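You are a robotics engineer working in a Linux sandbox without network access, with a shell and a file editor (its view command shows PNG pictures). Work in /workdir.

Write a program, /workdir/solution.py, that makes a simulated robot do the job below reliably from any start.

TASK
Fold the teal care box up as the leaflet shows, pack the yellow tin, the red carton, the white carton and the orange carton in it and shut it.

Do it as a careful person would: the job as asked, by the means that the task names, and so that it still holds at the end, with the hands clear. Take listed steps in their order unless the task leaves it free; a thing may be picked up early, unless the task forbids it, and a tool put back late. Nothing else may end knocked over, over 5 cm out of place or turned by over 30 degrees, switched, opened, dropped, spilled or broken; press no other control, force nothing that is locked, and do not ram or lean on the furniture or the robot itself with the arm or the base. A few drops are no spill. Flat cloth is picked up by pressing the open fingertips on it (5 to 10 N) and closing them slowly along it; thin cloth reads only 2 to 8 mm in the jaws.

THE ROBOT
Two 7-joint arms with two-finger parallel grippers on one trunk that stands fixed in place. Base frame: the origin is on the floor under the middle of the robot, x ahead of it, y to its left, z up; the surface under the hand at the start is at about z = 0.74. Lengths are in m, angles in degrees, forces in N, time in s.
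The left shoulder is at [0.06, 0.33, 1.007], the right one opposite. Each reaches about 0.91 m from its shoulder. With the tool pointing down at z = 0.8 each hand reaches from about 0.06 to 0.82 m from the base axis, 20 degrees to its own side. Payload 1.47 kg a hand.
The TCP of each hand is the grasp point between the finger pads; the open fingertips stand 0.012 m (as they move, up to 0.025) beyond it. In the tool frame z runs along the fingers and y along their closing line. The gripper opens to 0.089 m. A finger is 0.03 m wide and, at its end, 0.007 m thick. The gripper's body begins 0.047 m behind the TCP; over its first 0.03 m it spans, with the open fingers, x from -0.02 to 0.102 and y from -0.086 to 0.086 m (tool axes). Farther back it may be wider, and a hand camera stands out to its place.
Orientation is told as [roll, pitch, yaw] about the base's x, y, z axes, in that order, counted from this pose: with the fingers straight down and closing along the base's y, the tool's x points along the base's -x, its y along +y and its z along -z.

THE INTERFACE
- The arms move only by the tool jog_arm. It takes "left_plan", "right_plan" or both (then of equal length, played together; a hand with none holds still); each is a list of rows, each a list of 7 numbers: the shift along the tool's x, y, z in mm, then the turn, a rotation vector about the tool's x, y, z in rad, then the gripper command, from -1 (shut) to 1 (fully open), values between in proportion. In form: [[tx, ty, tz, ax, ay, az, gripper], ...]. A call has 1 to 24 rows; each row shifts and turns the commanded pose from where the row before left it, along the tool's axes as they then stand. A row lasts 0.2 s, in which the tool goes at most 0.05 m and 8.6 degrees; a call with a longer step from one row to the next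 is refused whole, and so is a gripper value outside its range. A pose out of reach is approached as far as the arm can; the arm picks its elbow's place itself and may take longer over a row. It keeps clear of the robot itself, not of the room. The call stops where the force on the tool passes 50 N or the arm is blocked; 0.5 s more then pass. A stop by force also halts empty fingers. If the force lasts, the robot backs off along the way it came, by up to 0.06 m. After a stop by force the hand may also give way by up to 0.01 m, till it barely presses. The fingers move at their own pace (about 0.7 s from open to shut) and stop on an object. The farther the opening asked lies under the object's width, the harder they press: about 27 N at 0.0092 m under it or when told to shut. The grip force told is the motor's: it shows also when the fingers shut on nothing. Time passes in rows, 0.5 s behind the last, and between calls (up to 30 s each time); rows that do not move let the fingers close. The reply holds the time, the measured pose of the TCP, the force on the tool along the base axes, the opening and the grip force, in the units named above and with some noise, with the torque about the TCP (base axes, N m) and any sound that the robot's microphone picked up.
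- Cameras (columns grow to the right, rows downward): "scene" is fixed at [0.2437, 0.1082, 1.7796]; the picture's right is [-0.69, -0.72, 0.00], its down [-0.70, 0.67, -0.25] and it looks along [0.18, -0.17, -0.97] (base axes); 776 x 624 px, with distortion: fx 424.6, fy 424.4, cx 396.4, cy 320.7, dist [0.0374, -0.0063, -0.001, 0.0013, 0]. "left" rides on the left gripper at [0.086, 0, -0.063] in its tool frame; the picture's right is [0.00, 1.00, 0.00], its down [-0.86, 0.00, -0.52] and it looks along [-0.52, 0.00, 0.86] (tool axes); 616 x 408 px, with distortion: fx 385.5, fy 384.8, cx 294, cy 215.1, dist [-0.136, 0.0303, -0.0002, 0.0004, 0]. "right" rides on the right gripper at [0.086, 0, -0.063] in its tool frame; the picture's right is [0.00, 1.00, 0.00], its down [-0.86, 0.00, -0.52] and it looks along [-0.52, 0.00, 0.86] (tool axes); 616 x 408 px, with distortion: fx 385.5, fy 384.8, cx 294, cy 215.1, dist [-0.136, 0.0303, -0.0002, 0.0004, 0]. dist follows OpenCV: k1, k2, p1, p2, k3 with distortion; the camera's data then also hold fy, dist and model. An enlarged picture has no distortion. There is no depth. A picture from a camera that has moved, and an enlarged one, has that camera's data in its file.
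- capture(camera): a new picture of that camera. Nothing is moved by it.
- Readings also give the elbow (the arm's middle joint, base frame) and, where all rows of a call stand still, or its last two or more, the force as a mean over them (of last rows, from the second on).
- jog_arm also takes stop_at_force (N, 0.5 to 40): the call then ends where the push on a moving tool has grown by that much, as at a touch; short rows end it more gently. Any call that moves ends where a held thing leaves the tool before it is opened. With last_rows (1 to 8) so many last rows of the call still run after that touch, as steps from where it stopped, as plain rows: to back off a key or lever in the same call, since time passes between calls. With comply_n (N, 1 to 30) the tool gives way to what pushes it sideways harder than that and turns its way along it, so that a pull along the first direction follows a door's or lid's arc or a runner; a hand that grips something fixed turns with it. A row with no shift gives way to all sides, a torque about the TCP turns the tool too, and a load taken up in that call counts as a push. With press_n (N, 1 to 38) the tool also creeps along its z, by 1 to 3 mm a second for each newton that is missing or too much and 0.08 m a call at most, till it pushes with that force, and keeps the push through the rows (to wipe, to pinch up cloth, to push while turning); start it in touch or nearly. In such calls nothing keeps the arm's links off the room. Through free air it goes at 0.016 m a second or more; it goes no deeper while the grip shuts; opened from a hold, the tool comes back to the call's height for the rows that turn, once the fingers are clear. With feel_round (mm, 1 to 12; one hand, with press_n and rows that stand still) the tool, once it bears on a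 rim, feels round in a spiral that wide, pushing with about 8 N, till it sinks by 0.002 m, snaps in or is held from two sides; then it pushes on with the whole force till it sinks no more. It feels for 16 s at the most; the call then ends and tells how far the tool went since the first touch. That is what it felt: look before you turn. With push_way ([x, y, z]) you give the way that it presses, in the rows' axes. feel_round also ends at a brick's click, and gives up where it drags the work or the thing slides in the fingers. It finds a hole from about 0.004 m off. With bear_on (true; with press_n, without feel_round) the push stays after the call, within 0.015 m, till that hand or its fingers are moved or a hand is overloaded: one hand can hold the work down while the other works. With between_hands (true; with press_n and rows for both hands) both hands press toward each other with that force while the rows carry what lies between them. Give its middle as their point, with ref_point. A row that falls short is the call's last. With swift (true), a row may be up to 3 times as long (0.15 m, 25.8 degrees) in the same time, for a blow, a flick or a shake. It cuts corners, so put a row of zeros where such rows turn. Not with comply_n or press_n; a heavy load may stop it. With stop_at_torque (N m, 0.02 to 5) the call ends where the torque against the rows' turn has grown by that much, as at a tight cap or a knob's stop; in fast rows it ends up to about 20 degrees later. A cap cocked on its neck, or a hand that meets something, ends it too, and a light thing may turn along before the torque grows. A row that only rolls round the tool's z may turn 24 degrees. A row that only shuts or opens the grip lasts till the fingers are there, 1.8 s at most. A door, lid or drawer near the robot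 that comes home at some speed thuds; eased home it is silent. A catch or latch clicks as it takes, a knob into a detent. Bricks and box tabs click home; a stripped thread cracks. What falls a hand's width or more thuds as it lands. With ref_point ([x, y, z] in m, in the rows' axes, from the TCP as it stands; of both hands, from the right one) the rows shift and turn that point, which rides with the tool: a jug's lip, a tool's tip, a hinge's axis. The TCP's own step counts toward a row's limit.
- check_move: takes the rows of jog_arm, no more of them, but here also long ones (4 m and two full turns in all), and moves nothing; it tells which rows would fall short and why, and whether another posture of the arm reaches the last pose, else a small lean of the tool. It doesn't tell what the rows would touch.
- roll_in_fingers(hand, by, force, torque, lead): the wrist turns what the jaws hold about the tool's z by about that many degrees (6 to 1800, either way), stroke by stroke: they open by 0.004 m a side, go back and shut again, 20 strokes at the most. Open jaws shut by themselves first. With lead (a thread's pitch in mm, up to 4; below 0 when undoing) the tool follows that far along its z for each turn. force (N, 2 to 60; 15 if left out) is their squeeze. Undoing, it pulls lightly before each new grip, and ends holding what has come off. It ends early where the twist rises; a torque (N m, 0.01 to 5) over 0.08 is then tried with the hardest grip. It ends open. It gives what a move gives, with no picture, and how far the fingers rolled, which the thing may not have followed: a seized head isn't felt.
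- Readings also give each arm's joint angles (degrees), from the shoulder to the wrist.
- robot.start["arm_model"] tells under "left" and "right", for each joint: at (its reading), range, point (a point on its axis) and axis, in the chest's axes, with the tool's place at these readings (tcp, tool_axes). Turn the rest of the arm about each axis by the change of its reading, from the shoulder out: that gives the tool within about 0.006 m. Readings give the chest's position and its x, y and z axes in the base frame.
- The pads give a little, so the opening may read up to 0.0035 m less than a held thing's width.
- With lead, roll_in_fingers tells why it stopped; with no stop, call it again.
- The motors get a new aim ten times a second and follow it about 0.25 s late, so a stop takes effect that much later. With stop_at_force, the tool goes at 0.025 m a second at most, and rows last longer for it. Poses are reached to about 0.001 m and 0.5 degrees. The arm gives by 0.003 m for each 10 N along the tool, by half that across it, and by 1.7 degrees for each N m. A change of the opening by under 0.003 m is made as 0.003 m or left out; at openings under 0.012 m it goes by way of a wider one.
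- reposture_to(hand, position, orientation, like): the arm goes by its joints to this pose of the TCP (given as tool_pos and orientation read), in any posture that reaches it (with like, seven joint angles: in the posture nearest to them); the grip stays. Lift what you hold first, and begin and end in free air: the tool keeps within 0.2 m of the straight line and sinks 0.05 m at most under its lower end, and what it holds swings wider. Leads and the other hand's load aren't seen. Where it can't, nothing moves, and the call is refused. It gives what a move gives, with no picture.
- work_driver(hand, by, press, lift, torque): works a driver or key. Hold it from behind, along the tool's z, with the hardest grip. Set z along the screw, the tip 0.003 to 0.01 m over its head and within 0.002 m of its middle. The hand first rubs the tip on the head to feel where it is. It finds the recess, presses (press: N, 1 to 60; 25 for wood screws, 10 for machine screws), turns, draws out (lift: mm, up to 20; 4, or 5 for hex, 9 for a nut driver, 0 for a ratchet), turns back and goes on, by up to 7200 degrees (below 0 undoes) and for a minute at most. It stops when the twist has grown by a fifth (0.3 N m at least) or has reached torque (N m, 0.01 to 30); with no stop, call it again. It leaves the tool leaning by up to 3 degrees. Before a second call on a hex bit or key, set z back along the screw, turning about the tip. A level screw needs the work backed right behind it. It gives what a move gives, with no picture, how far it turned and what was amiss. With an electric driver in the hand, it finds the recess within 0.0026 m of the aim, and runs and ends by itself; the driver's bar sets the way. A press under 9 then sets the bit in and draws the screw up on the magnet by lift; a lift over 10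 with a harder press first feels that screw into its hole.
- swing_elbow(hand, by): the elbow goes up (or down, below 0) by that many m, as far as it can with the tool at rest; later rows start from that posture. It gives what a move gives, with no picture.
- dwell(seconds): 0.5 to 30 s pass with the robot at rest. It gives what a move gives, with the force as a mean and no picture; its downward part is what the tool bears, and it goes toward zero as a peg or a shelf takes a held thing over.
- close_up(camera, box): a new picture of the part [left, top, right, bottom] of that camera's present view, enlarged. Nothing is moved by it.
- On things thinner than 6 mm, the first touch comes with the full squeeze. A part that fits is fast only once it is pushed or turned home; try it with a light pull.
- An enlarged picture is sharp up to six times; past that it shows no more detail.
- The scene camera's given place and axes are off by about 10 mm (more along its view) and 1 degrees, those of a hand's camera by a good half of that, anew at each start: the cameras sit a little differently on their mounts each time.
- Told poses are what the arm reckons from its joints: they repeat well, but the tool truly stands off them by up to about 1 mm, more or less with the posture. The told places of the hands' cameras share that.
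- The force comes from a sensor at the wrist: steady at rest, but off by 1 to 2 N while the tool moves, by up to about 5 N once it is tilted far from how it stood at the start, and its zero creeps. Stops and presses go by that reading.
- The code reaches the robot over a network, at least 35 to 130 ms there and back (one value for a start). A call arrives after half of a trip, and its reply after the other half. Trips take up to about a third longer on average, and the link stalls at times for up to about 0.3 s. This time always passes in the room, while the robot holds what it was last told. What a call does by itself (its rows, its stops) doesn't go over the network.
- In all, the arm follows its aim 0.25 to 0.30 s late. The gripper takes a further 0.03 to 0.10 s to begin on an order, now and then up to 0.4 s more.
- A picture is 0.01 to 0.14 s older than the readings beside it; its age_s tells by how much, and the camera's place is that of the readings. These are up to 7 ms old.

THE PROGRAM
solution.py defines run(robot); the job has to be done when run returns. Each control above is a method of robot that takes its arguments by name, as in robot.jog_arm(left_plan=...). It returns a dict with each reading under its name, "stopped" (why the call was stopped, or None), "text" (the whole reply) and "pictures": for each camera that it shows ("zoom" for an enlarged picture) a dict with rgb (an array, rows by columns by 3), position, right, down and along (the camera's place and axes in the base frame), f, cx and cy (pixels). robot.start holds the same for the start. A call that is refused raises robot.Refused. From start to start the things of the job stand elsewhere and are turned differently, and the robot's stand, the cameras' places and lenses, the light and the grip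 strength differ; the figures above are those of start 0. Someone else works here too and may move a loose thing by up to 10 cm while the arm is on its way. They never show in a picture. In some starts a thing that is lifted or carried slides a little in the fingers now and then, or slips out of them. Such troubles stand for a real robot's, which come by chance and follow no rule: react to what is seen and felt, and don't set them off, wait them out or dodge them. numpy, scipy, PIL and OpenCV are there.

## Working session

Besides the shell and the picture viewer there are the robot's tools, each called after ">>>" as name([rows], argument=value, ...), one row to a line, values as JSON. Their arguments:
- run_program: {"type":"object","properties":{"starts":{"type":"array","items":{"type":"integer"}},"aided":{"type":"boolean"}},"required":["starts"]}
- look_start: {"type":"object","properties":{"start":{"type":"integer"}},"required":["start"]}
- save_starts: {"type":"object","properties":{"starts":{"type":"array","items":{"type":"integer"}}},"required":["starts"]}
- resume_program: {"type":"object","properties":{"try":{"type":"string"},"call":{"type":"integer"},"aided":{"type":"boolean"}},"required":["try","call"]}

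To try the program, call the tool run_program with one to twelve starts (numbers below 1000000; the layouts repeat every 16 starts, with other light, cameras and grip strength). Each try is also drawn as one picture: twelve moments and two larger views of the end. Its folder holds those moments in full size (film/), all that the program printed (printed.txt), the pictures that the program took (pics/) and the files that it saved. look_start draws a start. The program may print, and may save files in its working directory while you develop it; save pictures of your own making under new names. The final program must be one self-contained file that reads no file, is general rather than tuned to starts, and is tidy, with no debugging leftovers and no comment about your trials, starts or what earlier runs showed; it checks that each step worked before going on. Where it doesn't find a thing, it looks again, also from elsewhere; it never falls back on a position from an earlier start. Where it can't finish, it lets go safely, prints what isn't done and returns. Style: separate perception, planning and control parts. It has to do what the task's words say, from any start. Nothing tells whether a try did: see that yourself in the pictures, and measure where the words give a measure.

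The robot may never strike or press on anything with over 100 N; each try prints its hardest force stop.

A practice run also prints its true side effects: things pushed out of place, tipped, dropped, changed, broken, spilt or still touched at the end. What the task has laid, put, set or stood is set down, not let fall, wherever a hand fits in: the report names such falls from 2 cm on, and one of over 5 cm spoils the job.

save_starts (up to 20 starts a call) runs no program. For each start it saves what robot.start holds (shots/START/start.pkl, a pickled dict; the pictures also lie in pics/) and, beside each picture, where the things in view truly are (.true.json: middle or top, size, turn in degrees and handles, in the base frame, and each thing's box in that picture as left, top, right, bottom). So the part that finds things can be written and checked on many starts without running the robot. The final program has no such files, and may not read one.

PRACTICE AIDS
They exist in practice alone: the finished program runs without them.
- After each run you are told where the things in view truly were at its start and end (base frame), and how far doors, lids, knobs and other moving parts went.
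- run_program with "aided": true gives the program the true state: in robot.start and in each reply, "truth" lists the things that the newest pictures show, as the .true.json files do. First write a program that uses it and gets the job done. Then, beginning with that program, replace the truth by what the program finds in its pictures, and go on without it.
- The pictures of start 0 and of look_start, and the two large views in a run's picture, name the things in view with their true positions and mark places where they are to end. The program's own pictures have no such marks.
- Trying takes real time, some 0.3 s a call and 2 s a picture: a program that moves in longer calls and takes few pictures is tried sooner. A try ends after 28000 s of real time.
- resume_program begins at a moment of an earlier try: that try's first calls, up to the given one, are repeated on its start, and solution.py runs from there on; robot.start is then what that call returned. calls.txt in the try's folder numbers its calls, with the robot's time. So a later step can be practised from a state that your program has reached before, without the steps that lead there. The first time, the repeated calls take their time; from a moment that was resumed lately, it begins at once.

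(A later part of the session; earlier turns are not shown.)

```bash
cd /workdir; ls; wc -l src/*
```

```text
bak
dev
pics
runs
shots
solution.py
src
start0
  108 src/a_base.py
  347 src/b_perception.py
  200 src/c_control.py
  248 src/d_plan.py
  149 src/e_moves.py
  342 src/f_fold.py
  176 src/g_pack.py
  103 src/h_job.py
 1673 total
```

```bash
cd /workdir; cat src/a_base.py src/b_perception.py
```

```text
"""Fold the care box, pack it and shut it.

Parts: geometry and the box's measures, perception (Eyes), control (Arms), planning (paths in the box's frame)
and the job itself (Job). World lengths are in m; lengths in the box's frame are in mm.
"""
import re
from collections import namedtuple
from itertools import product

import cv2
import numpy as np
from scipy.optimize import least_squares
from scipy.spatial.transform import Rotation

HANDS = ("left", "right")
X, Y, UP = np.eye(3)
TOOL_DOWN = np.diag([-1.0, 1.0, -1.0])
FULL_OPEN = 88.7
TABLE_LEVEL = 0.74
TRIES = 3
OUTWARDS = {"left": Y, "right": -Y}


class Trouble(Exception):
    """A step that could not be done."""


def vec(*values):
    return np.array(values, float)


def unit(v):
    v = np.asarray(v, float)
    return v / np.linalg.norm(v)


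def sind(angle):
    return np.sin(np.radians(angle))


def cosd(angle):
    return np.cos(np.radians(angle))


def wrap(angle, period=360.0):
    return (angle + period / 2) % period - period / 2


def turn(axis, angle):
    return Rotation.from_rotvec(unit(axis) * np.radians(angle)).as_matrix()


def rotvec(matrix):
    return Rotation.from_matrix(matrix).as_rotvec()


def tool_axes(along, camera_side):
    """The tool's axes, from the way the fingers point and the side that the hand camera is on."""
    z = unit(along)
    x = unit(camera_side - z * (z @ camera_side))
    return np.column_stack([x, np.cross(z, x), z])


def leaning(towards, angle):
    """The way the fingers point when the hand, tips down, leans by that angle towards a level direction."""
    return -unit(towards) * sind(angle) - UP * cosd(angle)


def fingertip_reach(opening):
    """How far the fingertips stand beyond the TCP at an opening (mm): the fingers swing on links."""
    return np.sqrt(55.0 ** 2 - (opening / 2 - 9.0) ** 2) - 29.7


# A pose of a hand: TCP (m), tool axes, opening (mm), and the force (N) that it is to exert at a point (m).
Pose = namedtuple("Pose", "position axes opening force point", defaults=(None, None))


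class BoxFrame:
    """Origin under the middle of the box's floor, y towards the lid, x away from the robot, z up, in mm.

    The box and the robot are both symmetric, so the frame is simply mirrored when the lid lies to the right.
    """

    def __init__(self, centre, yaw):
        self.origin = vec(centre[0], centre[1], TABLE_LEVEL)
        self.yaw = wrap(yaw)
        self.side = 1.0 if abs(self.yaw) < 90 else -1.0
        self.axes = turn(UP, yaw) @ np.diag([self.side, 1.0, 1.0])

    def world(self, point):
        return self.origin + np.asarray(point, float) @ self.axes.T / 1000

    def local(self, point):
        return (np.asarray(point, float) - self.origin) @ self.axes * 1000


GROUND = BoxFrame((0, 0), 0)   # the base frame at the table's level, in mm

# The blank's measures (mm): creases, free edges and the card's half thickness.
HALF_CARD = 1.5
SIDE_CREASE, SIDE_WIDTH = 101.5, 51.0
EAR_CREASE = 78.2
END_CREASE, WALL_HEIGHT = 81.6, 51.0
INNER_CREASE, INNER_HEIGHT = 139.4, 49.3
LID_CREASE, LID_LENGTH = 132.6, 153.0
WING_CREASE, WING_WIDTH = 97.0, 43.5
FLAP_CREASE, FLAP_WIDTH = 285.6, 43.5



# ---------------------------------------------------------------------------------------------------------------
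# Perception
# ---------------------------------------------------------------------------------------------------------------
# A tint tells how much a pixel looks like a thing, from its colour as a multiple of the table's: 1 or more on
# the thing, 0 or less elsewhere.

def teal(r, g, b):
    return np.minimum(g - r, 1.3 * b - 0.65 * (r + g)) / np.minimum(0.25, 0.42 * g + 0.03)


def yellow(r, g, b):
    return (g - 0.6 * b - 0.4 - 0.5 * np.maximum(0, r - g - 0.25)) / 0.3


def red(r, g, b):
    return np.minimum(r - g, r - 3 * g + 2 * b) / 0.3


def orange(r, g, b):
    return np.minimum(r - 1.25 * g + 0.25 * b, 2 * (g - b)) / 0.22


def white(r, g, b):
    return np.minimum(b - 0.7 * r - 0.3, r - 0.5) / 0.22


def bare(r, g, b):
    return np.minimum(2 - np.hypot(r - g, b - g) / (0.06 * g + 0.005), (0.075 * g + r - b) / 0.03)


class Shape:
    """A thing as it is looked for: its outline (mm, anticlockwise), the height of its top and its tint.

    `foot` is how far down its sides show the same tint; `shows` picks the stretches of the outline to go by, and
    `least` is the share of them that has to be seen.
    """

    def __init__(self, outline, top, tint, foot=None, period=360.0, shows=None, least=0.7):
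        self.outline, self.top, self.tint, self.period = np.array(outline, float), top, tint, period
        self.foot, self.least = top if foot is None else foot, least
        spacing = min(6.0, np.ptp(self.outline, axis=0).min() / 12)
        points, normals = [], []
        for begin, end in zip(self.outline, np.roll(self.outline, -1, axis=0)):
            length, way = np.linalg.norm(end - begin), unit(end - begin)
            for along in np.linspace(0, length, round(max(0, length - 1.5) / spacing) + 2)[1:-1]:
                if shows is None or shows(*(begin + way * along)):
                    points.append([*(begin + way * along), 0])
                    normals.append([way[1], -way[0], 0])
        self.points, self.normals = np.array(points), np.array(normals)


def mirrored(half):
    return half + [(-x, y) for x, y in reversed(half)]


def rectangle(length, width):
    return mirrored([(length / 2, -width / 2), (length / 2, width / 2)])


def circle(radius):
    return [(radius * cosd(angle), radius * sind(angle)) for angle in range(0, 360, 10)]


BLANK_OUTLINE = mirrored([
    (39, -188.5), (42, -191.5), (70, -191.5), (73, -188.5), (95.3, -188.5), (98.6, -137.6), (141.3, -137.6),
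    (150.8, -117), (150.8, -78.2), (152.6, -78), (152.6, 78), (150.8, 78.2), (150.8, 115.8), (141.6, 136.2),
    (99, 136.2), (99, 139.4), (106.8, 141.5), (113.8, 146.1), (122.5, 155.2), (131.9, 169.7), (140.2, 186.7),
    (140.4, 262.4), (98.4, 279.6), (98.4, 285), (92.2, 286), (80.2, 329)])

# The box at each stage, by the edges whose place is then known.
BLANK = Shape(BLANK_OUTLINE, 3, teal, shows=lambda x, y: not (abs(x) < 112 and 130 < y < 146), least=0.4)
FLAT_ENDS = Shape(BLANK_OUTLINE, 3, teal, shows=lambda x, y: y < -142 or y > 150, least=0.2)
FLAT_LID = Shape(BLANK_OUTLINE, 3, teal, shows=lambda x, y: y > 150, least=0.4)
BARE_FLAP = Shape(BLANK_OUTLINE, 3, teal, shows=lambda x, y: y > 287, least=0.8)
TRAY = Shape(mirrored([(101.5, -83.1), (101.5, 80)]), 53, teal, 1.5, shows=lambda x, y: y < 72, least=0.4)
SHUT_BOX = Shape(rectangle(196, 165), 55, teal, 1.5, least=0.5)

Item = namedtuple("Item", "name length width height shape")
RED = Item("red carton", 70, 42, 20, Shape(rectangle(70, 42), 20, red, 0, 180))
TIN = Item("yellow tin", 52, 52, 20, Shape(circle(24.5), 20, yellow, period=1))
WHITE = Item("white carton", 80, 36, 18, Shape(rectangle(80, 36), 18, white, period=180))
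ORANGE = Item("orange carton", 60, 34, 20, Shape(rectangle(60, 34), 20, orange, 0, 180))
ITEMS = (RED, TIN, WHITE, ORANGE)

# Where a thing lies: the origin of its outline (m, base frame) and its turn about the vertical.
Place = namedtuple("Place", "origin yaw")

# Points of an outline and their normals (shape's frame), the rays to the edges seen there (camera's axes), and
# whether an edge was found at all.
Edges = namedtuple("Edges", "points normals rays found")


def laid(points, place):
    """Points of a shape (mm) in the base frame."""
    return place.origin + points @ turn(UP, place.yaw).T / 1000


class Picture:
    """A hand camera's picture, its colours as multiples of the table's."""

    def __init__(self, data, hand, cast):
        self.hand = hand
        self.told = np.array(data["position"]), np.column_stack([data["right"], data["down"], data["along"]])
        self.position, self.axes = self.told
        self.lens = data["f"], data.get("fy", data["f"]), data["cx"], data["cy"], *data.get("dist", [0] * 5)
        colour = cv2.GaussianBlur(np.asarray(data["rgb"], np.float32), (0, 0), 0.8) / cast.astype(np.float32)
        pixels = colour[::4, ::4].reshape(-1, 3)
        table = pixels[(np.ptp(pixels, axis=1) < 0.08 * pixels[:, 1]) & (pixels[:, 1] > 60), 1]
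        self.colour = colour / np.float32(np.median(table) if len(table) > 300 else 130)

    def mounted(self, error):
        """The camera's position and axes, given how it sits off its told place (mm and degrees, its own axes)."""
        position, axes = self.told
        return position + axes @ error[:3] / 1000, axes @ Rotation.from_rotvec(np.radians(error[3:])).as_matrix()

    def sample(self, points):
        """The colours at a 2-d array of points in the base frame, not a number outside the picture."""
        fx, fy, cx, cy, k1, k2, p1, p2, k3 = self.lens
        local = (points - self.position) @ self.axes
        x, y = np.moveaxis(local[..., :2] / np.maximum(local[..., 2:], 1e-3), -1, 0).clip(-1.5, 1.5)
        square = x * x + y * y
        scale = 1 + square * (k1 + square * (k2 + square * k3))
        column = cx + fx * (x * scale + 2 * p1 * x * y + p2 * (square + 2 * x * x))
        row = cy + fy * (y * scale + 2 * p2 * x * y + p1 * (square + 2 * y * y))
        return cv2.remap(self.colour, np.float32(column), np.float32(row), cv2.INTER_LINEAR,
                         borderValue=(np.nan,) * 3)

    def tint(self, tint, points):
        """A tint at points, and whether they show: the robot's black fingers hide what is behind them."""
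        colours = self.sample(points)
        level = tint(*np.moveaxis(colours, -1, 0))
        return level, (colours.max(axis=-1) > 0.42) | (level > 0.6) & (np.ptp(colours, axis=-1) > 0.08)

    def edges(self, shape, place, reach):
        """Looks for a shape's outline within `reach` mm of where it is expected.

        Gives the Edges for those of its points that are in view.
        """
        normals = shape.normals @ turn(UP, place.yaw).T
        facing = ((self.position - laid(shape.points, place)) * normals).sum(axis=1) > 0
        points = shape.points + np.outer(np.where(facing, shape.foot, shape.top), UP)
        offsets = np.arange(-reach - 4, reach + 4.1, 0.5)
        lines = laid(points, place)[:, None] + normals[:, None] * offsets[:, None] / 1000
        level, shows = self.tint(shape.tint, lines)
        inside, outside = level[:, :-16], level[:, 16:]
        plausible = shows[:, :-16] & (inside > 0.45) & (outside < np.minimum(0.6 * inside, inside - 0.4))
        fall = np.nan_to_num(level[:, 5:-11] - level[:, 11:-5])
        best = np.argmax(fall * plausible * (1 - 0.4 * np.abs(offsets[8:-8]) / reach), axis=1)
        rows = np.arange(len(points))
        near = np.clip(best[:, None] + np.arange(-3, 4), 0, fall.shape[1] - 1)
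        weights = np.maximum(fall[rows[:, None], near] - 0.5 * fall[rows, best][:, None], 1e-6)
        offset = (weights * offsets[8:-8][near]).sum(axis=1) / weights.sum(axis=1)
        rays = (laid(points, place) + normals * offset[:, None] / 1000 - self.position) @ self.axes
        middle = len(offsets) // 2
        in_view = shows[:, middle - 8] & np.isfinite(level[:, middle + 8])
        found = plausible[rows, best] & (fall[rows, best] > 0.2)
        return Edges(points[in_view], shape.normals[in_view], rays[in_view], found[in_view])


def tint_map(pictures, tint, centre, half, cell, height):
    """A tint on a level square grid (x by y), 0 to 1, not a number where no picture shows it; and the grid."""
    steps = np.arange(-int(half / cell), int(half / cell) + 1) * cell
    grid = np.dstack(np.meshgrid(centre[0] + steps, centre[1] + steps, [height], indexing="ij"))
    total, count = np.zeros(grid.shape[:2]), np.zeros(grid.shape[:2])
    for picture in pictures:
        level, shows = picture.tint(tint, grid)
        total += np.where(shows, level.clip(0, 1), 0)
        count += shows
    return np.where(count > 0, total / np.maximum(count, 1), np.nan), grid


def card_shows(pictures, points):
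    """Tells if teal card is seen at most of these points, or before them."""
    levels = np.concatenate([level[shows] for level, shows in (picture.tint(teal, points[None]) for picture in pictures)])
    return 2 * (levels > 0.5).sum() > len(levels)


def search(pictures, shape, near, half, turn_range=360.0):
    """The best few places for a shape in a square round a place, by how its tint stands out along its outline."""
    radius = np.linalg.norm(shape.outline, axis=1).max()
    cell = float(np.clip(radius / 50, 3, 6))
    size = int((radius + 20) / cell)
    level = near.origin[2]
    tints, grid = tint_map(pictures, shape.tint, near.origin, half + size * cell / 1000, cell / 1000, level + shape.top / 1000)
    tints = np.nan_to_num(tints, nan=0.4).astype(np.float32)
    span = min(turn_range, shape.period)
    scores, yaws = [], near.yaw + np.arange(-span / 2, span / 2, np.degrees(2.2 * cell / radius))
    for yaw in yaws:
        def cells(points):
            return (points[:, :2] @ turn(UP, yaw)[:2, :2].T / cell + size)[:, ::-1]

        body, band = np.zeros((2, 2 * size + 1, 2 * size + 1), np.uint8)
        cv2.fillPoly(body, [np.int32(cells(shape.outline) * 16)], 1, shift=4)
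        for point in cells(shape.points).round().astype(int):
            cv2.circle(band, point.tolist(), int(28 / cell), 1, -1)
        ring = (cv2.dilate(body, cv2.getStructuringElement(cv2.MORPH_ELLIPSE, (9, 9))) - body) * band
        body *= band
        scores.append(cv2.matchTemplate(tints, np.float32(body / body.sum() - ring / ring.sum()), cv2.TM_CCORR))
    best, turns, places = np.max(scores, axis=0), np.argmax(scores, axis=0), []
    while len(places) < 4 and best.max() > 0.25:
        i, j = np.unravel_index(np.argmax(best), best.shape)
        places.append(Place(vec(*grid[i + size, j + size, :2], level), yaws[turns[i, j]]))
        cv2.circle(best, (int(j), int(i)), int(40 / cell), 0, -1)
    return places


def misses(edges, place, position, axes):
    """How far (mm) the edges found lie outside the outline of a shape at that place."""
    points, normals, rays, _ = edges
    points, rays = laid(points, place), rays @ axes.T
    seen = position + rays * ((points[:, 2] - position[2]) / rays[:, 2])[:, None]
    return ((seen - points) * (normals @ turn(UP, place.yaw).T)).sum(axis=1) * 1000


def shifted(place, by):
    return Place(place.origin + vec(by[0], by[1], 0) / 1000, place.yaw + by[2])


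def fit(pictures, shape, place, least=None):
    """Fits a shape's outline to the pictures, beginning at a place. Gives None unless they bear it out."""
    for reach in (14, 7, 3):
        edges = [picture.edges(shape, place, reach) for picture in pictures]
        found = np.concatenate([e.found for e in edges])

        def residuals(by):
            gaps = [misses(e, shifted(place, by), p.position, p.axes) for p, e in zip(pictures, edges)]
            return np.r_[np.concatenate(gaps) * found, by * vec(0.02, 0.02, 0.02 if shape.period > 1 else 10)]

        result = least_squares(residuals, np.zeros(3), loss="cauchy", f_scale=reach / 4, max_nfev=15)
        place = shifted(place, result.x)
    good = found & (np.abs(result.fun[:-3]) < 2.0)
    normals = np.concatenate([e.normals for e in edges])[good, :2]
    covered = len(np.unique(np.concatenate([e.points for e in edges])[good, :2], axis=0))
    firm = np.linalg.eigvalsh(normals.T @ normals)[0] > 4 and good.sum() > 0.5 * len(good)
    return place if firm and covered >= (least or shape.least) * len(shape.points) else None


def locate(pictures, shape, near, half=0.16, turn_range=360.0):
    """Where a shape lies: where it was expected, or else anywhere in a square round there. None if it does not show."""
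    place = fit(pictures, shape, near)
    if place is None:
        fits = (fit(pictures, shape, guess) for guess in search(pictures, shape, near, half, turn_range))
        place = next(filter(None, fits), None)
    return place


def calibrate(pictures, place):
    """Finds how the hand cameras truly sit, from pictures of the flat blank out of several directions."""
    errors = np.zeros((len(HANDS), 6))
    for reach in (20, 12, 6, 3, 3):
        edges = [picture.edges(BLANK, place, reach) for picture in pictures]

        def residuals(values):
            mounts = dict(zip(HANDS, values[3:].reshape(-1, 6)))
            gaps = [misses(e, shifted(place, values), *p.mounted(mounts[p.hand])) * e.found for p, e in zip(pictures, edges)]
            return np.r_[np.concatenate(gaps), values[3:] * np.tile([0.3] * 3 + [3.0] * 3, len(HANDS)) * reach / 12]

        result = least_squares(residuals, np.r_[0, 0, 0, errors.ravel()], loss="cauchy", f_scale=reach / 3, max_nfev=12)
        place, errors = shifted(place, result.x), result.x[3:].reshape(-1, 6)
        for picture in pictures:
            picture.position, picture.axes = picture.mounted(errors[HANDS.index(picture.hand)])
    return place, dict(zip(HANDS, errors))


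def colour_cast(images):
    """The table's colour as a camera shows it, green being 1: the commonest light, nearly grey colour."""
    pixels = np.concatenate([cv2.resize(np.float32(image), None, fx=0.2, fy=0.2, interpolation=cv2.INTER_AREA).reshape(-1, 3)
                             for image in images])
    ratios = pixels[pixels[:, 1] > 60]
    ratios = ratios / ratios[:, 1:2]
    cast = vec(1.05, 1.0, 0.87)
    for tolerance in (0.3, 0.15, 0.06):
        cast = np.median(ratios[np.abs(ratios - cast).max(axis=1) < tolerance], axis=0)
    return cast


class Table:
    """The table's front edge, where there is room on it, and where something tall stands."""

    CELL = 0.004

    def __init__(self, pictures, things):
        tints, self.grid = tint_map(pictures, bare, (0.5, 0.0), 0.8, self.CELL, TABLE_LEVEL)
        x = self.grid[..., 0]
        rise = np.nansum(tints[2:] - tints[:-2], axis=1) * (x[1:-1, 0] < 0.65)
        rows = np.argmax(rise) + np.arange(-2, 3)
        self.edge = np.average(x[rows + 1, 0], weights=np.maximum(rise[rows], 0))
        known = np.zeros(x.shape, np.uint8)
        for shape, place in things:
            corners = self.cells(laid(np.c_[shape.outline, np.zeros(len(shape.outline))], place))
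            cv2.fillPoly(known, [np.int32(corners[:, ::-1])], 1)
        free = (np.nan_to_num(tints) > 0.35) | (cv2.dilate(known, np.ones((11, 11))) > 0)
        other = cv2.morphologyEx(np.uint8(~free), cv2.MORPH_OPEN, np.ones((5, 5))) > 0
        self.room_map = self.distances(other | (x < self.edge))
        self.tall_map = self.distances(other & ~np.isnan(tints) & (x > self.edge + 0.1) & (np.abs(self.grid[..., 1]) < 0.48))

    def distances(self, marked):
        return cv2.distanceTransform(np.uint8(~marked), cv2.DIST_L2, 5) * self.CELL * 1000

    def cells(self, points):
        return ((points[:, :2] - self.grid[0, 0, :2]) / self.CELL).round().astype(int).clip(0, len(self.grid) - 1)

    def room(self, points):
        """How far (mm) the bare table goes on round each point."""
        return self.room_map[tuple(self.cells(points).T)]

    def clearance(self, points):
        """How far (mm) each point is from what stands on the table besides the things of the job."""
        return self.tall_map[tuple(self.cells(points).T)]


class Eyes:
    """The hand cameras, with what has been learnt about their colours and their mounts."""

    def __init__(self, arms):
        self.arms = arms
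        self.casts = {}
        self.errors = {hand: np.zeros(6) for hand in HANDS}

    def shoot(self, hands):
        return [(hand, self.arms.call("capture", camera=hand)["pictures"][hand]) for hand in hands]

    def develop(self, shots):
        pictures = []
        for hand, data in shots:
            if hand not in self.casts:
                self.casts[hand] = colour_cast([other["rgb"] for name, other in shots if name == hand])
            picture = Picture(data, hand, self.casts[hand])
            picture.position, picture.axes = picture.mounted(self.errors[hand])
            pictures.append(picture)
        return pictures

    def take(self, hands):
        return self.develop(self.shoot(hands))

    def learn(self, pictures):
        """Finds the flat blank anywhere on the table and calibrates the cameras on it."""
        for guess in search(pictures, BLANK, Place(vec(0.55, 0, TABLE_LEVEL), 0.0), 0.4):
            place, errors = calibrate(pictures, guess)
            if fit(pictures, BLANK, place):
                self.errors = errors
                return place
            for picture in pictures:
                picture.position, picture.axes = picture.told
        return None
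```

```bash
cd /workdir; cat src/c_control.py src/d_plan.py
```

```text
# ---------------------------------------------------------------------------------------------------------------
# Control
# ---------------------------------------------------------------------------------------------------------------

class Kinematics:
    """One arm's chain: places of its joints, inverse kinematics and how it gives under load."""

    JOINT_STIFFNESS = vec(1000, 1050, 850, 850, 800, 650, 650)   # N m / rad
    TOOL_GIVE = vec(0.15, 0.15, 0.3) / 1000   # m / N
    TOOL_TWIST = np.radians(1.7)   # rad / (N m)

    def __init__(self, start, hand):
        model = start["arm_model"][hand]
        chest, axes = np.array(start["chest position"]), np.array(start["chest axes"]).T
        self.zero = np.radians(model["at"])
        self.limits = np.radians(model["range"])
        self.points = np.array(model["point"]) @ axes.T + chest
        self.axes = np.array([unit(axes @ a) for a in model["axis"]])
        self.tcp = axes @ np.array(model["tcp"]) + chest
        self.tool = Rotation.from_matrix(axes @ np.array(model["tool_axes"]).T).as_matrix()
        self.skew = [np.cross(np.eye(3), a) for a in self.axes]

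    def forward(self, joints):
        """TCP, tool axes, a point on each joint's axis and the Jacobian."""
        rot, shift, points, axes = np.eye(3), np.zeros(3), [], []
        for angle, point, axis, skew in zip(joints - self.zero, self.points, self.axes, self.skew):
            step = np.eye(3) + np.sin(angle) * skew + (1 - np.cos(angle)) * skew @ skew
            points.append(rot @ point + shift)
            axes.append(rot @ axis)
            shift = shift + rot @ (point - step @ point)
            rot = rot @ step
        tcp, points, axes = rot @ self.tcp + shift, np.array(points), np.array(axes)
        return tcp, rot @ self.tool, points, np.vstack([np.cross(axes, tcp - points).T, axes.T])

    def inverse(self, pose, seed, steps=40, swivel=True):
        """The joint angles for a pose, near the seed, and the distance that is left. The upper arm may be kept from turning."""
        joints, weights = np.array(seed, float), vec(1, 1, 1, 0.3, 0.3, 0.3)
        for _ in range(steps):
            tcp, axes, _, jacobian = self.forward(joints)
            error = np.r_[pose.position - tcp, rotvec(pose.axes @ axes.T)] * weights
            miss = np.linalg.norm(error)
            if miss < 5e-4:
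                break
            jacobian = jacobian * weights[:, None] * vec(1, 1, swivel, 1, 1, 1, 1)
            joints += jacobian.T @ np.linalg.solve(jacobian @ jacobian.T + 3e-4 * np.eye(6), error * min(1, 0.1 / miss))
            joints = np.clip(joints, *self.limits.T)
        return joints, miss

    def aim(self, pose, joints):
        """What to ask of the springy arm so that it stands in the pose while exerting the pose's force."""
        if pose.force is None:
            return pose
        jacobian = self.forward(self.inverse(pose, joints, 6)[0])[3]
        wrench = np.r_[pose.force, np.cross(pose.point - pose.position, pose.force)]
        give = jacobian @ (jacobian.T @ wrench / self.JOINT_STIFFNESS)
        give += np.r_[pose.axes @ (pose.force @ pose.axes * self.TOOL_GIVE), wrench[3:] * self.TOOL_TWIST]
        return Pose(pose.position + give[:3], Rotation.from_rotvec(give[3:]).as_matrix() @ pose.axes, pose.opening)


class Arms:
    """Moves both hands through poses in the base frame and keeps the newest readings."""

    HOME_JOINTS = vec(20, 10, 0, 95, 0, 70, 0)

    def __init__(self, robot):
        self.robot = robot
        self.state = dict(robot.start)
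        self.chain = {hand: Kinematics(robot.start, hand) for hand in HANDS}
        self.aims = {hand: self.pose(hand) for hand in HANDS}
        self.loads = {}
        self.clicks = 0

    def call(self, name, **arguments):
        reply = getattr(self.robot, name)(**arguments)
        self.state.update(reply)
        self.clicks += str(reply.get("heard", "")).count("click")
        return reply

    def pose(self, hand):
        axes = Rotation.from_euler("xyz", self.state[hand + "_orientation"], degrees=True).as_matrix() @ TOOL_DOWN
        return Pose(np.array(self.state[hand + "_tool_pos"]), axes, self.opening(hand))

    def opening(self, hand):
        return float(np.clip(self.state[hand + "_gripper_width"] * 1000, 0, FULL_OPEN))

    def force(self, hand):
        """The force on the tool."""
        return np.array(self.state[hand + "_ft_force"])

    def joints(self, hand):
        return np.radians(self.state[hand + "_joint angles"])

    def reaches(self, hand, pose, spare=0.01):
        """Tells if the arm gets to a pose with some length to spare."""
        chain = self.chain[hand]
        further = pose._replace(position=pose.position + unit(pose.position - chain.points[1]) * spare)
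        return chain.inverse(further, np.radians(self.HOME_JOINTS), 80)[1] < 1e-3

    def within_reach(self, hand, pose):
        """The pose, or the same a little higher and leaning away from the shoulder as far as it takes to get there."""
        axis = np.cross(pose.position - self.chain[hand].points[1], UP)
        leaned = (Pose(pose.position + UP * lean / 1500, turn(axis, lean) @ pose.axes, pose.opening) for lean in (0, 6, 12, 18))
        return next((other for other in leaned if self.reaches(hand, other)), pose)

    def reposture(self, hand, pose):
        """Goes to a pose in free air, into the elbow-up posture that leaves the wrist most room to turn."""
        found = [self.chain[hand].inverse(pose, np.radians(self.HOME_JOINTS + vec(0, 0, 0, 0, 0, 0, roll)), 60, False)
                 for roll in (-110, 0, 110)]
        like = min(found, key=lambda f: 1000 * f[1] + np.abs(f[0][[4, 6]]).sum())[0]
        angles = Rotation.from_matrix(pose.axes @ TOOL_DOWN).as_euler("xyz", degrees=True)
        self.call("reposture_to", hand=hand, position=pose.position.tolist(), orientation=angles.tolist(),
                  like=np.degrees(like).tolist())
        self.aims[hand] = pose._replace(opening=self.aims[hand].opening, force=None)

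    def follow(self, paths, step=45.0, rest=0, rows=24, carrying=False, **options):
        """Plays lists of poses, one list for each hand named, at most `step` mm a row and so many rows a call.

        Tells if it ended early, by a touch that was asked for or because the thing carried left the fingers.
        Card that springs out from between the fingers stops a call too; then the path is taken up again. So it is,
        once and gently, after a jolt.
        """
        plans, stops, jolts = self._rows(paths, step / 1000, rest), 0, 0
        self.loads.update(dict.fromkeys(paths))
        while any(plans.values()):
            part = {hand + "_plan": self._relative(hand, plan[:rows]) for hand, plan in plans.items()}
            reply = self.call("jog_arm", **part, **options)
            why = reply["stopped"] or ""
            if any("out of reach" in key for key in reply):
                self._settle(paths)
                raise Trouble("a pose was out of the arm's reach")
            if not why:
                plans = {hand: plan[rows:] for hand, plan in plans.items()}
                continue
            self._settle(HANDS)
            emptied = "left the tool" in why
            touched = not emptied and "stop_at_force" in options
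            stops, jolts = stops + 1, jolts + (not emptied and not touched)
            if stops > 8 or jolts > 1:
                raise Trouble("the arm met something: " + why)
            for hand, load in list(self.loads.items()):
                if load:
                    self.move(hand, load, step=8)
            if touched or emptied and carrying:
                return True
            row = int(next(iter(re.findall(r"row (\d+)", why)), rows))
            plans = {hand: plan[min(row, len(plan) - 1):] for hand, plan in plans.items()}
            lead = self._rows({hand: plan[:1] for hand, plan in plans.items()}, min(step, 8) / 1000, 0)
            plans = {hand: lead[hand] + plan[1:] for hand, plan in plans.items()}
            rows = 2 if jolts else rows
        self.loads.update({hand: path[-1] for hand, path in paths.items() if path[-1].force is not None})
        return False

    def _settle(self, hands):
        """After a stop the robot takes the measured pose for the commanded one."""
        for hand in hands:
            self.aims[hand] = self.pose(hand)._replace(opening=self.aims[hand].opening)

    def move(self, hand, *poses, **options):
        return self.follow({hand: poses}, **options)

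    def steer(self, hand, poses, most=0.01):
        """Goes through poses one by one, each time making up for what the arm gave under its load at the last."""
        for pose in poses:
            give = self.aims[hand].position - self.pose(hand).position
            give *= min(1.0, most / max(np.linalg.norm(give), 1e-9))
            self.move(hand, Pose(pose.position + give, pose.axes, pose.opening), step=10)

    def feel(self, hand, pose, force=3.0, step=4.0):
        """Goes slowly towards a pose and tells if the hand touched something on the way."""
        return self.move(hand, pose, step=step, stop_at_force=force)

    def _rows(self, paths, step, rest):
        count = max(len(path) for path in paths.values())
        last = {hand: self.aims[hand] for hand in paths}
        plans = {hand: [] for hand in paths}
        for index in range(count):
            goals = {hand: self.chain[hand].aim(path[min(index, len(path) - 1)], self.joints(hand))
                     for hand, path in paths.items()}
            turns = {hand: rotvec(last[hand].axes.T @ goals[hand].axes) for hand in paths}
            rows = int(np.ceil(max(1e-3, *(np.linalg.norm(goals[h].position - last[h].position) / step for h in paths),
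                                   *(np.linalg.norm(t) / np.radians(8.4) for t in turns.values()))))
            for hand, goal in goals.items():
                begin = last[hand]
                plans[hand] += [Pose(begin.position + (goal.position - begin.position) * part,
                                     begin.axes @ Rotation.from_rotvec(turns[hand] * part).as_matrix(), goal.opening)
                                for part in np.arange(1, rows + 1) / rows]
            last = goals
        return {hand: plan + plan[-1:] * rest for hand, plan in plans.items()}

    def _relative(self, hand, poses):
        rows = []
        for pose in poses:
            last = self.aims[hand]
            rows.append([*(last.axes.T @ (pose.position - last.position) * 1000).tolist(),
                         *rotvec(last.axes.T @ pose.axes).tolist(),
                         float(np.clip(2 * pose.opening / FULL_OPEN - 1, -1, 1))])
            self.aims[hand] = pose
        return rows


# ---------------------------------------------------------------------------------------------------------------
# Planning: paths of the fingers in the box's frame
# ---------------------------------------------------------------------------------------------------------------

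class Fingers:
    """One way of holding the hand, and the fingertip that does the work.

    With `finger` (the side that it is on) the working point is the lower edge of that finger's pad; without, it is
    the middle between the tips.
    """

    HALF_WIDTH = 15.0
    PROFILE = [(0.0, 0.0), (4.0, 0.0), (7.0, 3.0), (13.0, 10.0)]   # (behind the pad, above the tip)

    def __init__(self, along, camera_side, opening=0.0, finger=None):
        self.along, self.camera_side, self.opening, self.finger = along, camera_side, opening, finger
        wide, across, _ = tool_axes(along, camera_side).T
        backs = [across, -across] if finger is None else [across * np.sign(across @ finger)]
        self.offset = along * fingertip_reach(opening) + np.mean(backs, axis=0) * opening / 2
        self.corners = np.array([wide * w + back * b - along * h for w in (-self.HALF_WIDTH, self.HALF_WIDTH)
                                 for back in backs for b, h in self.PROFILE])

    def opened(self, opening):
        return Fingers(self.along, self.camera_side, opening, self.finger)

    def extent(self, way):
        """How far the fingertip stands out from its working point in a direction."""
        return (self.corners @ way).max()

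    def at(self, box, point, force=None):
        return Pose(box.world(point - self.offset), tool_axes(box.axes @ self.along, box.axes @ self.camera_side),
                    self.opening, None if force is None else box.axes @ force, box.world(point))

    def point(self, box, pose):
        return box.local(pose.position) + self.offset


class Fold:
    """A panel on its crease: `out` is the way that it lies unfolded, `up` the way that it stands at 90 degrees."""

    def __init__(self, crease, out, up, width, moment):
        self.crease, self.out, self.up, self.width = crease, out, up, width
        self.moment = moment   # N mm: what the crease resists with

    def radial(self, angle):
        return self.out * cosd(angle) + self.up * sind(angle)

    def onwards(self, angle):
        return self.radial(angle + 90)

    def edge(self, angle, length):
        """Points along the middle of the free edge."""
        along = np.outer(np.linspace(-length / 2, length / 2, 15), np.cross(self.out, self.up))
        return self.crease + self.radial(angle) * self.width + along

    def outside(self, gap, height):
        """A point beyond the free edge of the panel as it lies flat, at a height over the table."""
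        return self.crease + self.out * (self.width + gap) + UP * (height - HALF_CARD)

    def contact(self, fingers, angle, overlap):
        """Where the fingertip is when it reaches that far past the free edge and just touches the panel."""
        onwards = self.onwards(angle)
        if fingers.along @ onwards < 0 and fingers.along @ self.out < 0 and angle < 90:
            side = unit(self.onwards(0) - fingers.along * (fingers.along @ self.onwards(0)))
            edge = self.crease + self.radial(angle) * self.width - onwards * HALF_CARD
            return edge + fingers.along * overlap - side * fingers.extent(side)
        return self.face(fingers, angle, self.width - overlap)

    def face(self, fingers, angle, radius):
        """Where the fingertip is when it touches the panel's outer face."""
        onwards = self.onwards(angle)
        return self.crease + self.radial(angle) * radius - onwards * (HALF_CARD + fingers.extent(onwards))

    def push(self, angle, radius):
        return self.onwards(angle) * self.moment / radius

    def prising(self, box, fingers, contact, angle, grips):
        """From a touch on the flat panel's edge: press on that edge, and take it up along its arc by friction.

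        `grips` are the pushes on the edge at first and at last.
        """
        hinge = contact - self.out * self.width
        return [fingers.at(box, hinge + self.radial(a) * self.width,
                           self.push(a, self.width) * min(1.0, a / 20) - self.radial(a) * np.interp(a, [15, 45], grips))
                for a in np.linspace(0, angle, 9)]

    def folding(self, box, fingers, first, last, overlap, grip=0.0):
        """Takes the panel along its arc, the fingertip first under its edge and then on its outer face."""
        return [fingers.at(box, self.contact(fingers, a, overlap),
                           self.push(a, self.width - overlap) * min(1.0, (a - first) / 25)
                           - self.radial(a) * grip * max(0.0, 1 - a / 60))
                for a in arc(first, last)]

    def angle_at(self, fingers, point):
        """The panel's angle when its outer face lies against the fingertip."""
        arms = point + fingers.corners - self.crease
        reach, height = arms @ self.out, arms @ self.up
        return (np.degrees(np.arctan2(height, reach) + np.arcsin(HALF_CARD / np.hypot(reach, height)))).max()


def arc(first, last, step=9.0):
    return np.linspace(first, last, int(np.ceil(abs(last - first) / step)) + 1)


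def flat_fold(x, y, out, width, moment=190.0):
    return Fold(vec(x, y, HALF_CARD), out, UP, width, moment)


def outer_pad(fold, camera_side, lean=3.5):
    """The open gripper with its outer finger's pad towards a panel's edge; the lean keeps the other finger clear."""
    return Fingers(leaning(fold.out, lean), camera_side, FULL_OPEN, fold.out)


# ---------------------------------------------------------------------------------------------------------------
# Planning: views, grasps and places
# ---------------------------------------------------------------------------------------------------------------

CAMERA_OFFSET, CAMERA_TILT = vec(0.086, 0, -0.063), 31.2
LIFT, OVER_WALL = 25.0, 64.0   # how high (mm) an item is carried over the table and over the tray's wall


def gaze(eye, way, camera_side):
    """The pose that puts the hand's camera at `eye`, looking that way."""
    axes = tool_axes(way, camera_side) @ turn(Y, CAMERA_TILT)
    return Pose(eye - axes @ CAMERA_OFFSET, axes, FULL_OPEN)


def overhead(point, height=0.36):
    """A view down on a point of the table, which lies high enough in the picture to be clear of the fingers."""
    eye = vec(np.clip(point[0], 0.4, 0.68), point[1], TABLE_LEVEL + height)
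    return gaze(eye, vec(min(0.0, point[0] - eye[0]) - 0.025, 0, -height), X)


def survey_views(hand):
    """Views of a hand's half of the table. The first four differ enough in direction to calibrate the camera."""
    out = OUTWARDS[hand]
    return [gaze(X * x + out * y + UP * z, leaning(side, back), side) for x, y, z, side, back in (
        (0.52, 0.36, 1.22, X, 0), (0.6, 0.17, 1.13, X, 31), (0.5, 0.28, 1.13, out, 21), (0.57, 0.4, 1.19, out, 0),
        (0.66, 0.2, 1.24, X, 0), (0.42, 0.18, 1.22, X, 0), (0.5, 0.55, 1.22, X, 0))]


def work_place(table, blank):
    """Where the box is folded: square to the table's edge, its near side and wing sticking out over it."""
    x = min(table.edge + 0.118, 0.565)
    return BoxFrame((x, -np.interp(x, [0.37, 0.45], [0.05, 0.095]) * blank.side), 0 if blank.side > 0 else 180)


def same_place(first, second, slack):
    """Tells if two frames of the box agree at its floor and at its lid, within so many mm in x and in y."""
    points = np.array([Y * -30, Y * 200])
    return (np.abs(first.local(second.world(points)) - points)[:, :2] < slack).all()


def between(first, last, part):
    return BoxFrame(first.origin + (last.origin - first.origin) * part, first.yaw + wrap(last.yaw - first.yaw) * part)


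def in_the_way(points, blank, target, margin=0.0):
    """Tells for points on the table if a thing there would hinder the dragging or the folding."""
    def inside(box, low, high):
        local = box.local(points)[:, :2]
        return ((local + margin > low) & (local - margin < high)).all(axis=1)

    swept = [inside(between(blank, target, part), (-195, -235), (195, 372)) for part in np.linspace(0, 1, 6)]
    return inside(target, (-400, -280), (245, 405)) | np.any(swept, axis=0)


def parking_spot(table, hand, near, others, blocked):
    """The nearest spot on a hand's side where a thing is out of the way and easy to take again."""
    x, y = np.meshgrid(np.arange(0.3, 0.7, 0.01), np.arange(0.2, 0.66, 0.01))
    spots = np.outer(x, X) + np.outer(y, OUTWARDS[hand]) + UP * TABLE_LEVEL
    gaps = np.min([np.linalg.norm((spots - other)[:, :2], axis=1) for other in others], axis=0) * 1000
    lack = (np.maximum(0, 115 - gaps) + np.maximum(0, 80 - table.room(spots)) + np.maximum(0, 150 - table.clearance(spots)))
    cost = np.linalg.norm(spots - near, axis=1) * 1000 + 30 * lack
    cost[blocked(spots) | (table.room(spots) < 50) | (gaps < 85)] = np.inf
    if np.isinf(cost.min()):
        raise Trouble("found no room on the table to put a thing aside")
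    return spots[np.argmin(cost)]


class Grasp:
    """A way to take an item: the fingers, across its width or its length, and the turn of the hand from the item's."""

    TIP_HEIGHT, SQUEEZE = 6.0, 12.0
    # Points on the outside of the hand: (towards the camera, along the closing line, above the fingertips).
    HULL = np.array([(110, -25, 60), (110, 25, 60), (110, 0, 110), (-30, 0, 60), (-50, 0, 150), (60, -45, 60), (60, 45, 60),
                     (-20, -80, 62), (20, -80, 62), (-20, 80, 62), (20, 80, 62), (0, -55, 150), (0, 55, 150)], float)

    def __init__(self, item, twist, lean, play):
        self.item, self.twist, self.lean = item, twist, lean
        self.lengthwise = twist % 180 == 90 and item.length > item.width
        self.width = item.length if self.lengthwise else item.width
        self.opening = min(FULL_OPEN, self.width + play)

    @property
    def plain(self):
        """Tells if the hand fits into the tray with this grasp."""
        return self.lean in (0, -12) and not self.lengthwise

    def pose(self, place, rise=0.0, opening=None):
        """The hand's pose with the item at a place, or so many mm over it; the fingers squeeze unless told otherwise."""
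        side = turn(UP, place.yaw + self.twist) @ X
        fingers = Fingers(leaning(side, self.lean), side, self.width)
        point = GROUND.local(place.origin) + UP * (self.TIP_HEIGHT + fingers.extent(-UP) + rise)
        return fingers.at(GROUND, point)._replace(opening=self.width - self.SQUEEZE if opening is None else opening)

    def outside(self, place):
        """Points on the open fingers and on the hand's body, in the base frame."""
        pose = self.pose(place)
        fingers = [(x, y * (self.opening / 2 + back), 0) for x in (-15, 0, 15) for y in (-1, 1) for back in (0, 13)]
        points = (np.r_[fingers, self.HULL] * vec(1, 1, -1) + UP * fingertip_reach(self.width)) / 1000
        return pose.position + points @ pose.axes.T


def grasps(item, place, hand, crowding):
    """The ways to take an item, the best first. `crowding` tells how badly points on the hand are placed."""
    easiest = np.degrees(np.arctan2(OUTWARDS[hand][1], 2.0))
    rated = []
    for twist in range(0, 360, 90 if item.length > item.width else 30):
        strain = abs(wrap(place.yaw + twist - easiest))
        for lean, play in product((0, 12, -12, 24, -24) * int(strain < 105), (26, 10)):
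            grasp = Grasp(item, twist, lean, play)
            rated.append((strain / 90 + abs(lean) / 6 + 3 * grasp.lengthwise + 20 / play + crowding(grasp.outside(place)), grasp))
    return [grasp for _, grasp in sorted(rated, key=lambda entry: entry[0])]


def slot(item, column, row):
    """An item's place on the tray's floor (box's frame), with room for a finger on either side of it."""
    offset = 36.0 if item is TIN else min(33.0, 52 - item.width / 2)
    return vec(column * 45.0, 1.65 + row * offset, 2 * HALF_CARD)


def in_tray(points):
    """Tells for points in the box's frame if they are within the tray's walls."""
    return (np.abs(points[..., 0]) < 98) & (np.abs(points[..., 1] - 1.65) < 73)


def way_in(start):
    """Points (box's frame, height of the item's underside) that lead low round the raised lid and up to the tray,
    and points that lead from there over its wall."""
    if in_tray(start):
        return [vec(start[0], start[1], OVER_WALL)], []
    if start[1] > 0:
        behind = [vec(x, max(start[1], 390), LIFT) for x in (start[0], 155) if start[0] < 125 and start[1] > 230]
        return behind + [vec(155, 230, LIFT)], [vec(155, 130, LIFT), vec(150, 75, OVER_WALL)]
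    x = np.clip(start[0], -60, 160)
    return [vec(x, -150, LIFT)], [vec(x, -140, OVER_WALL)]
```

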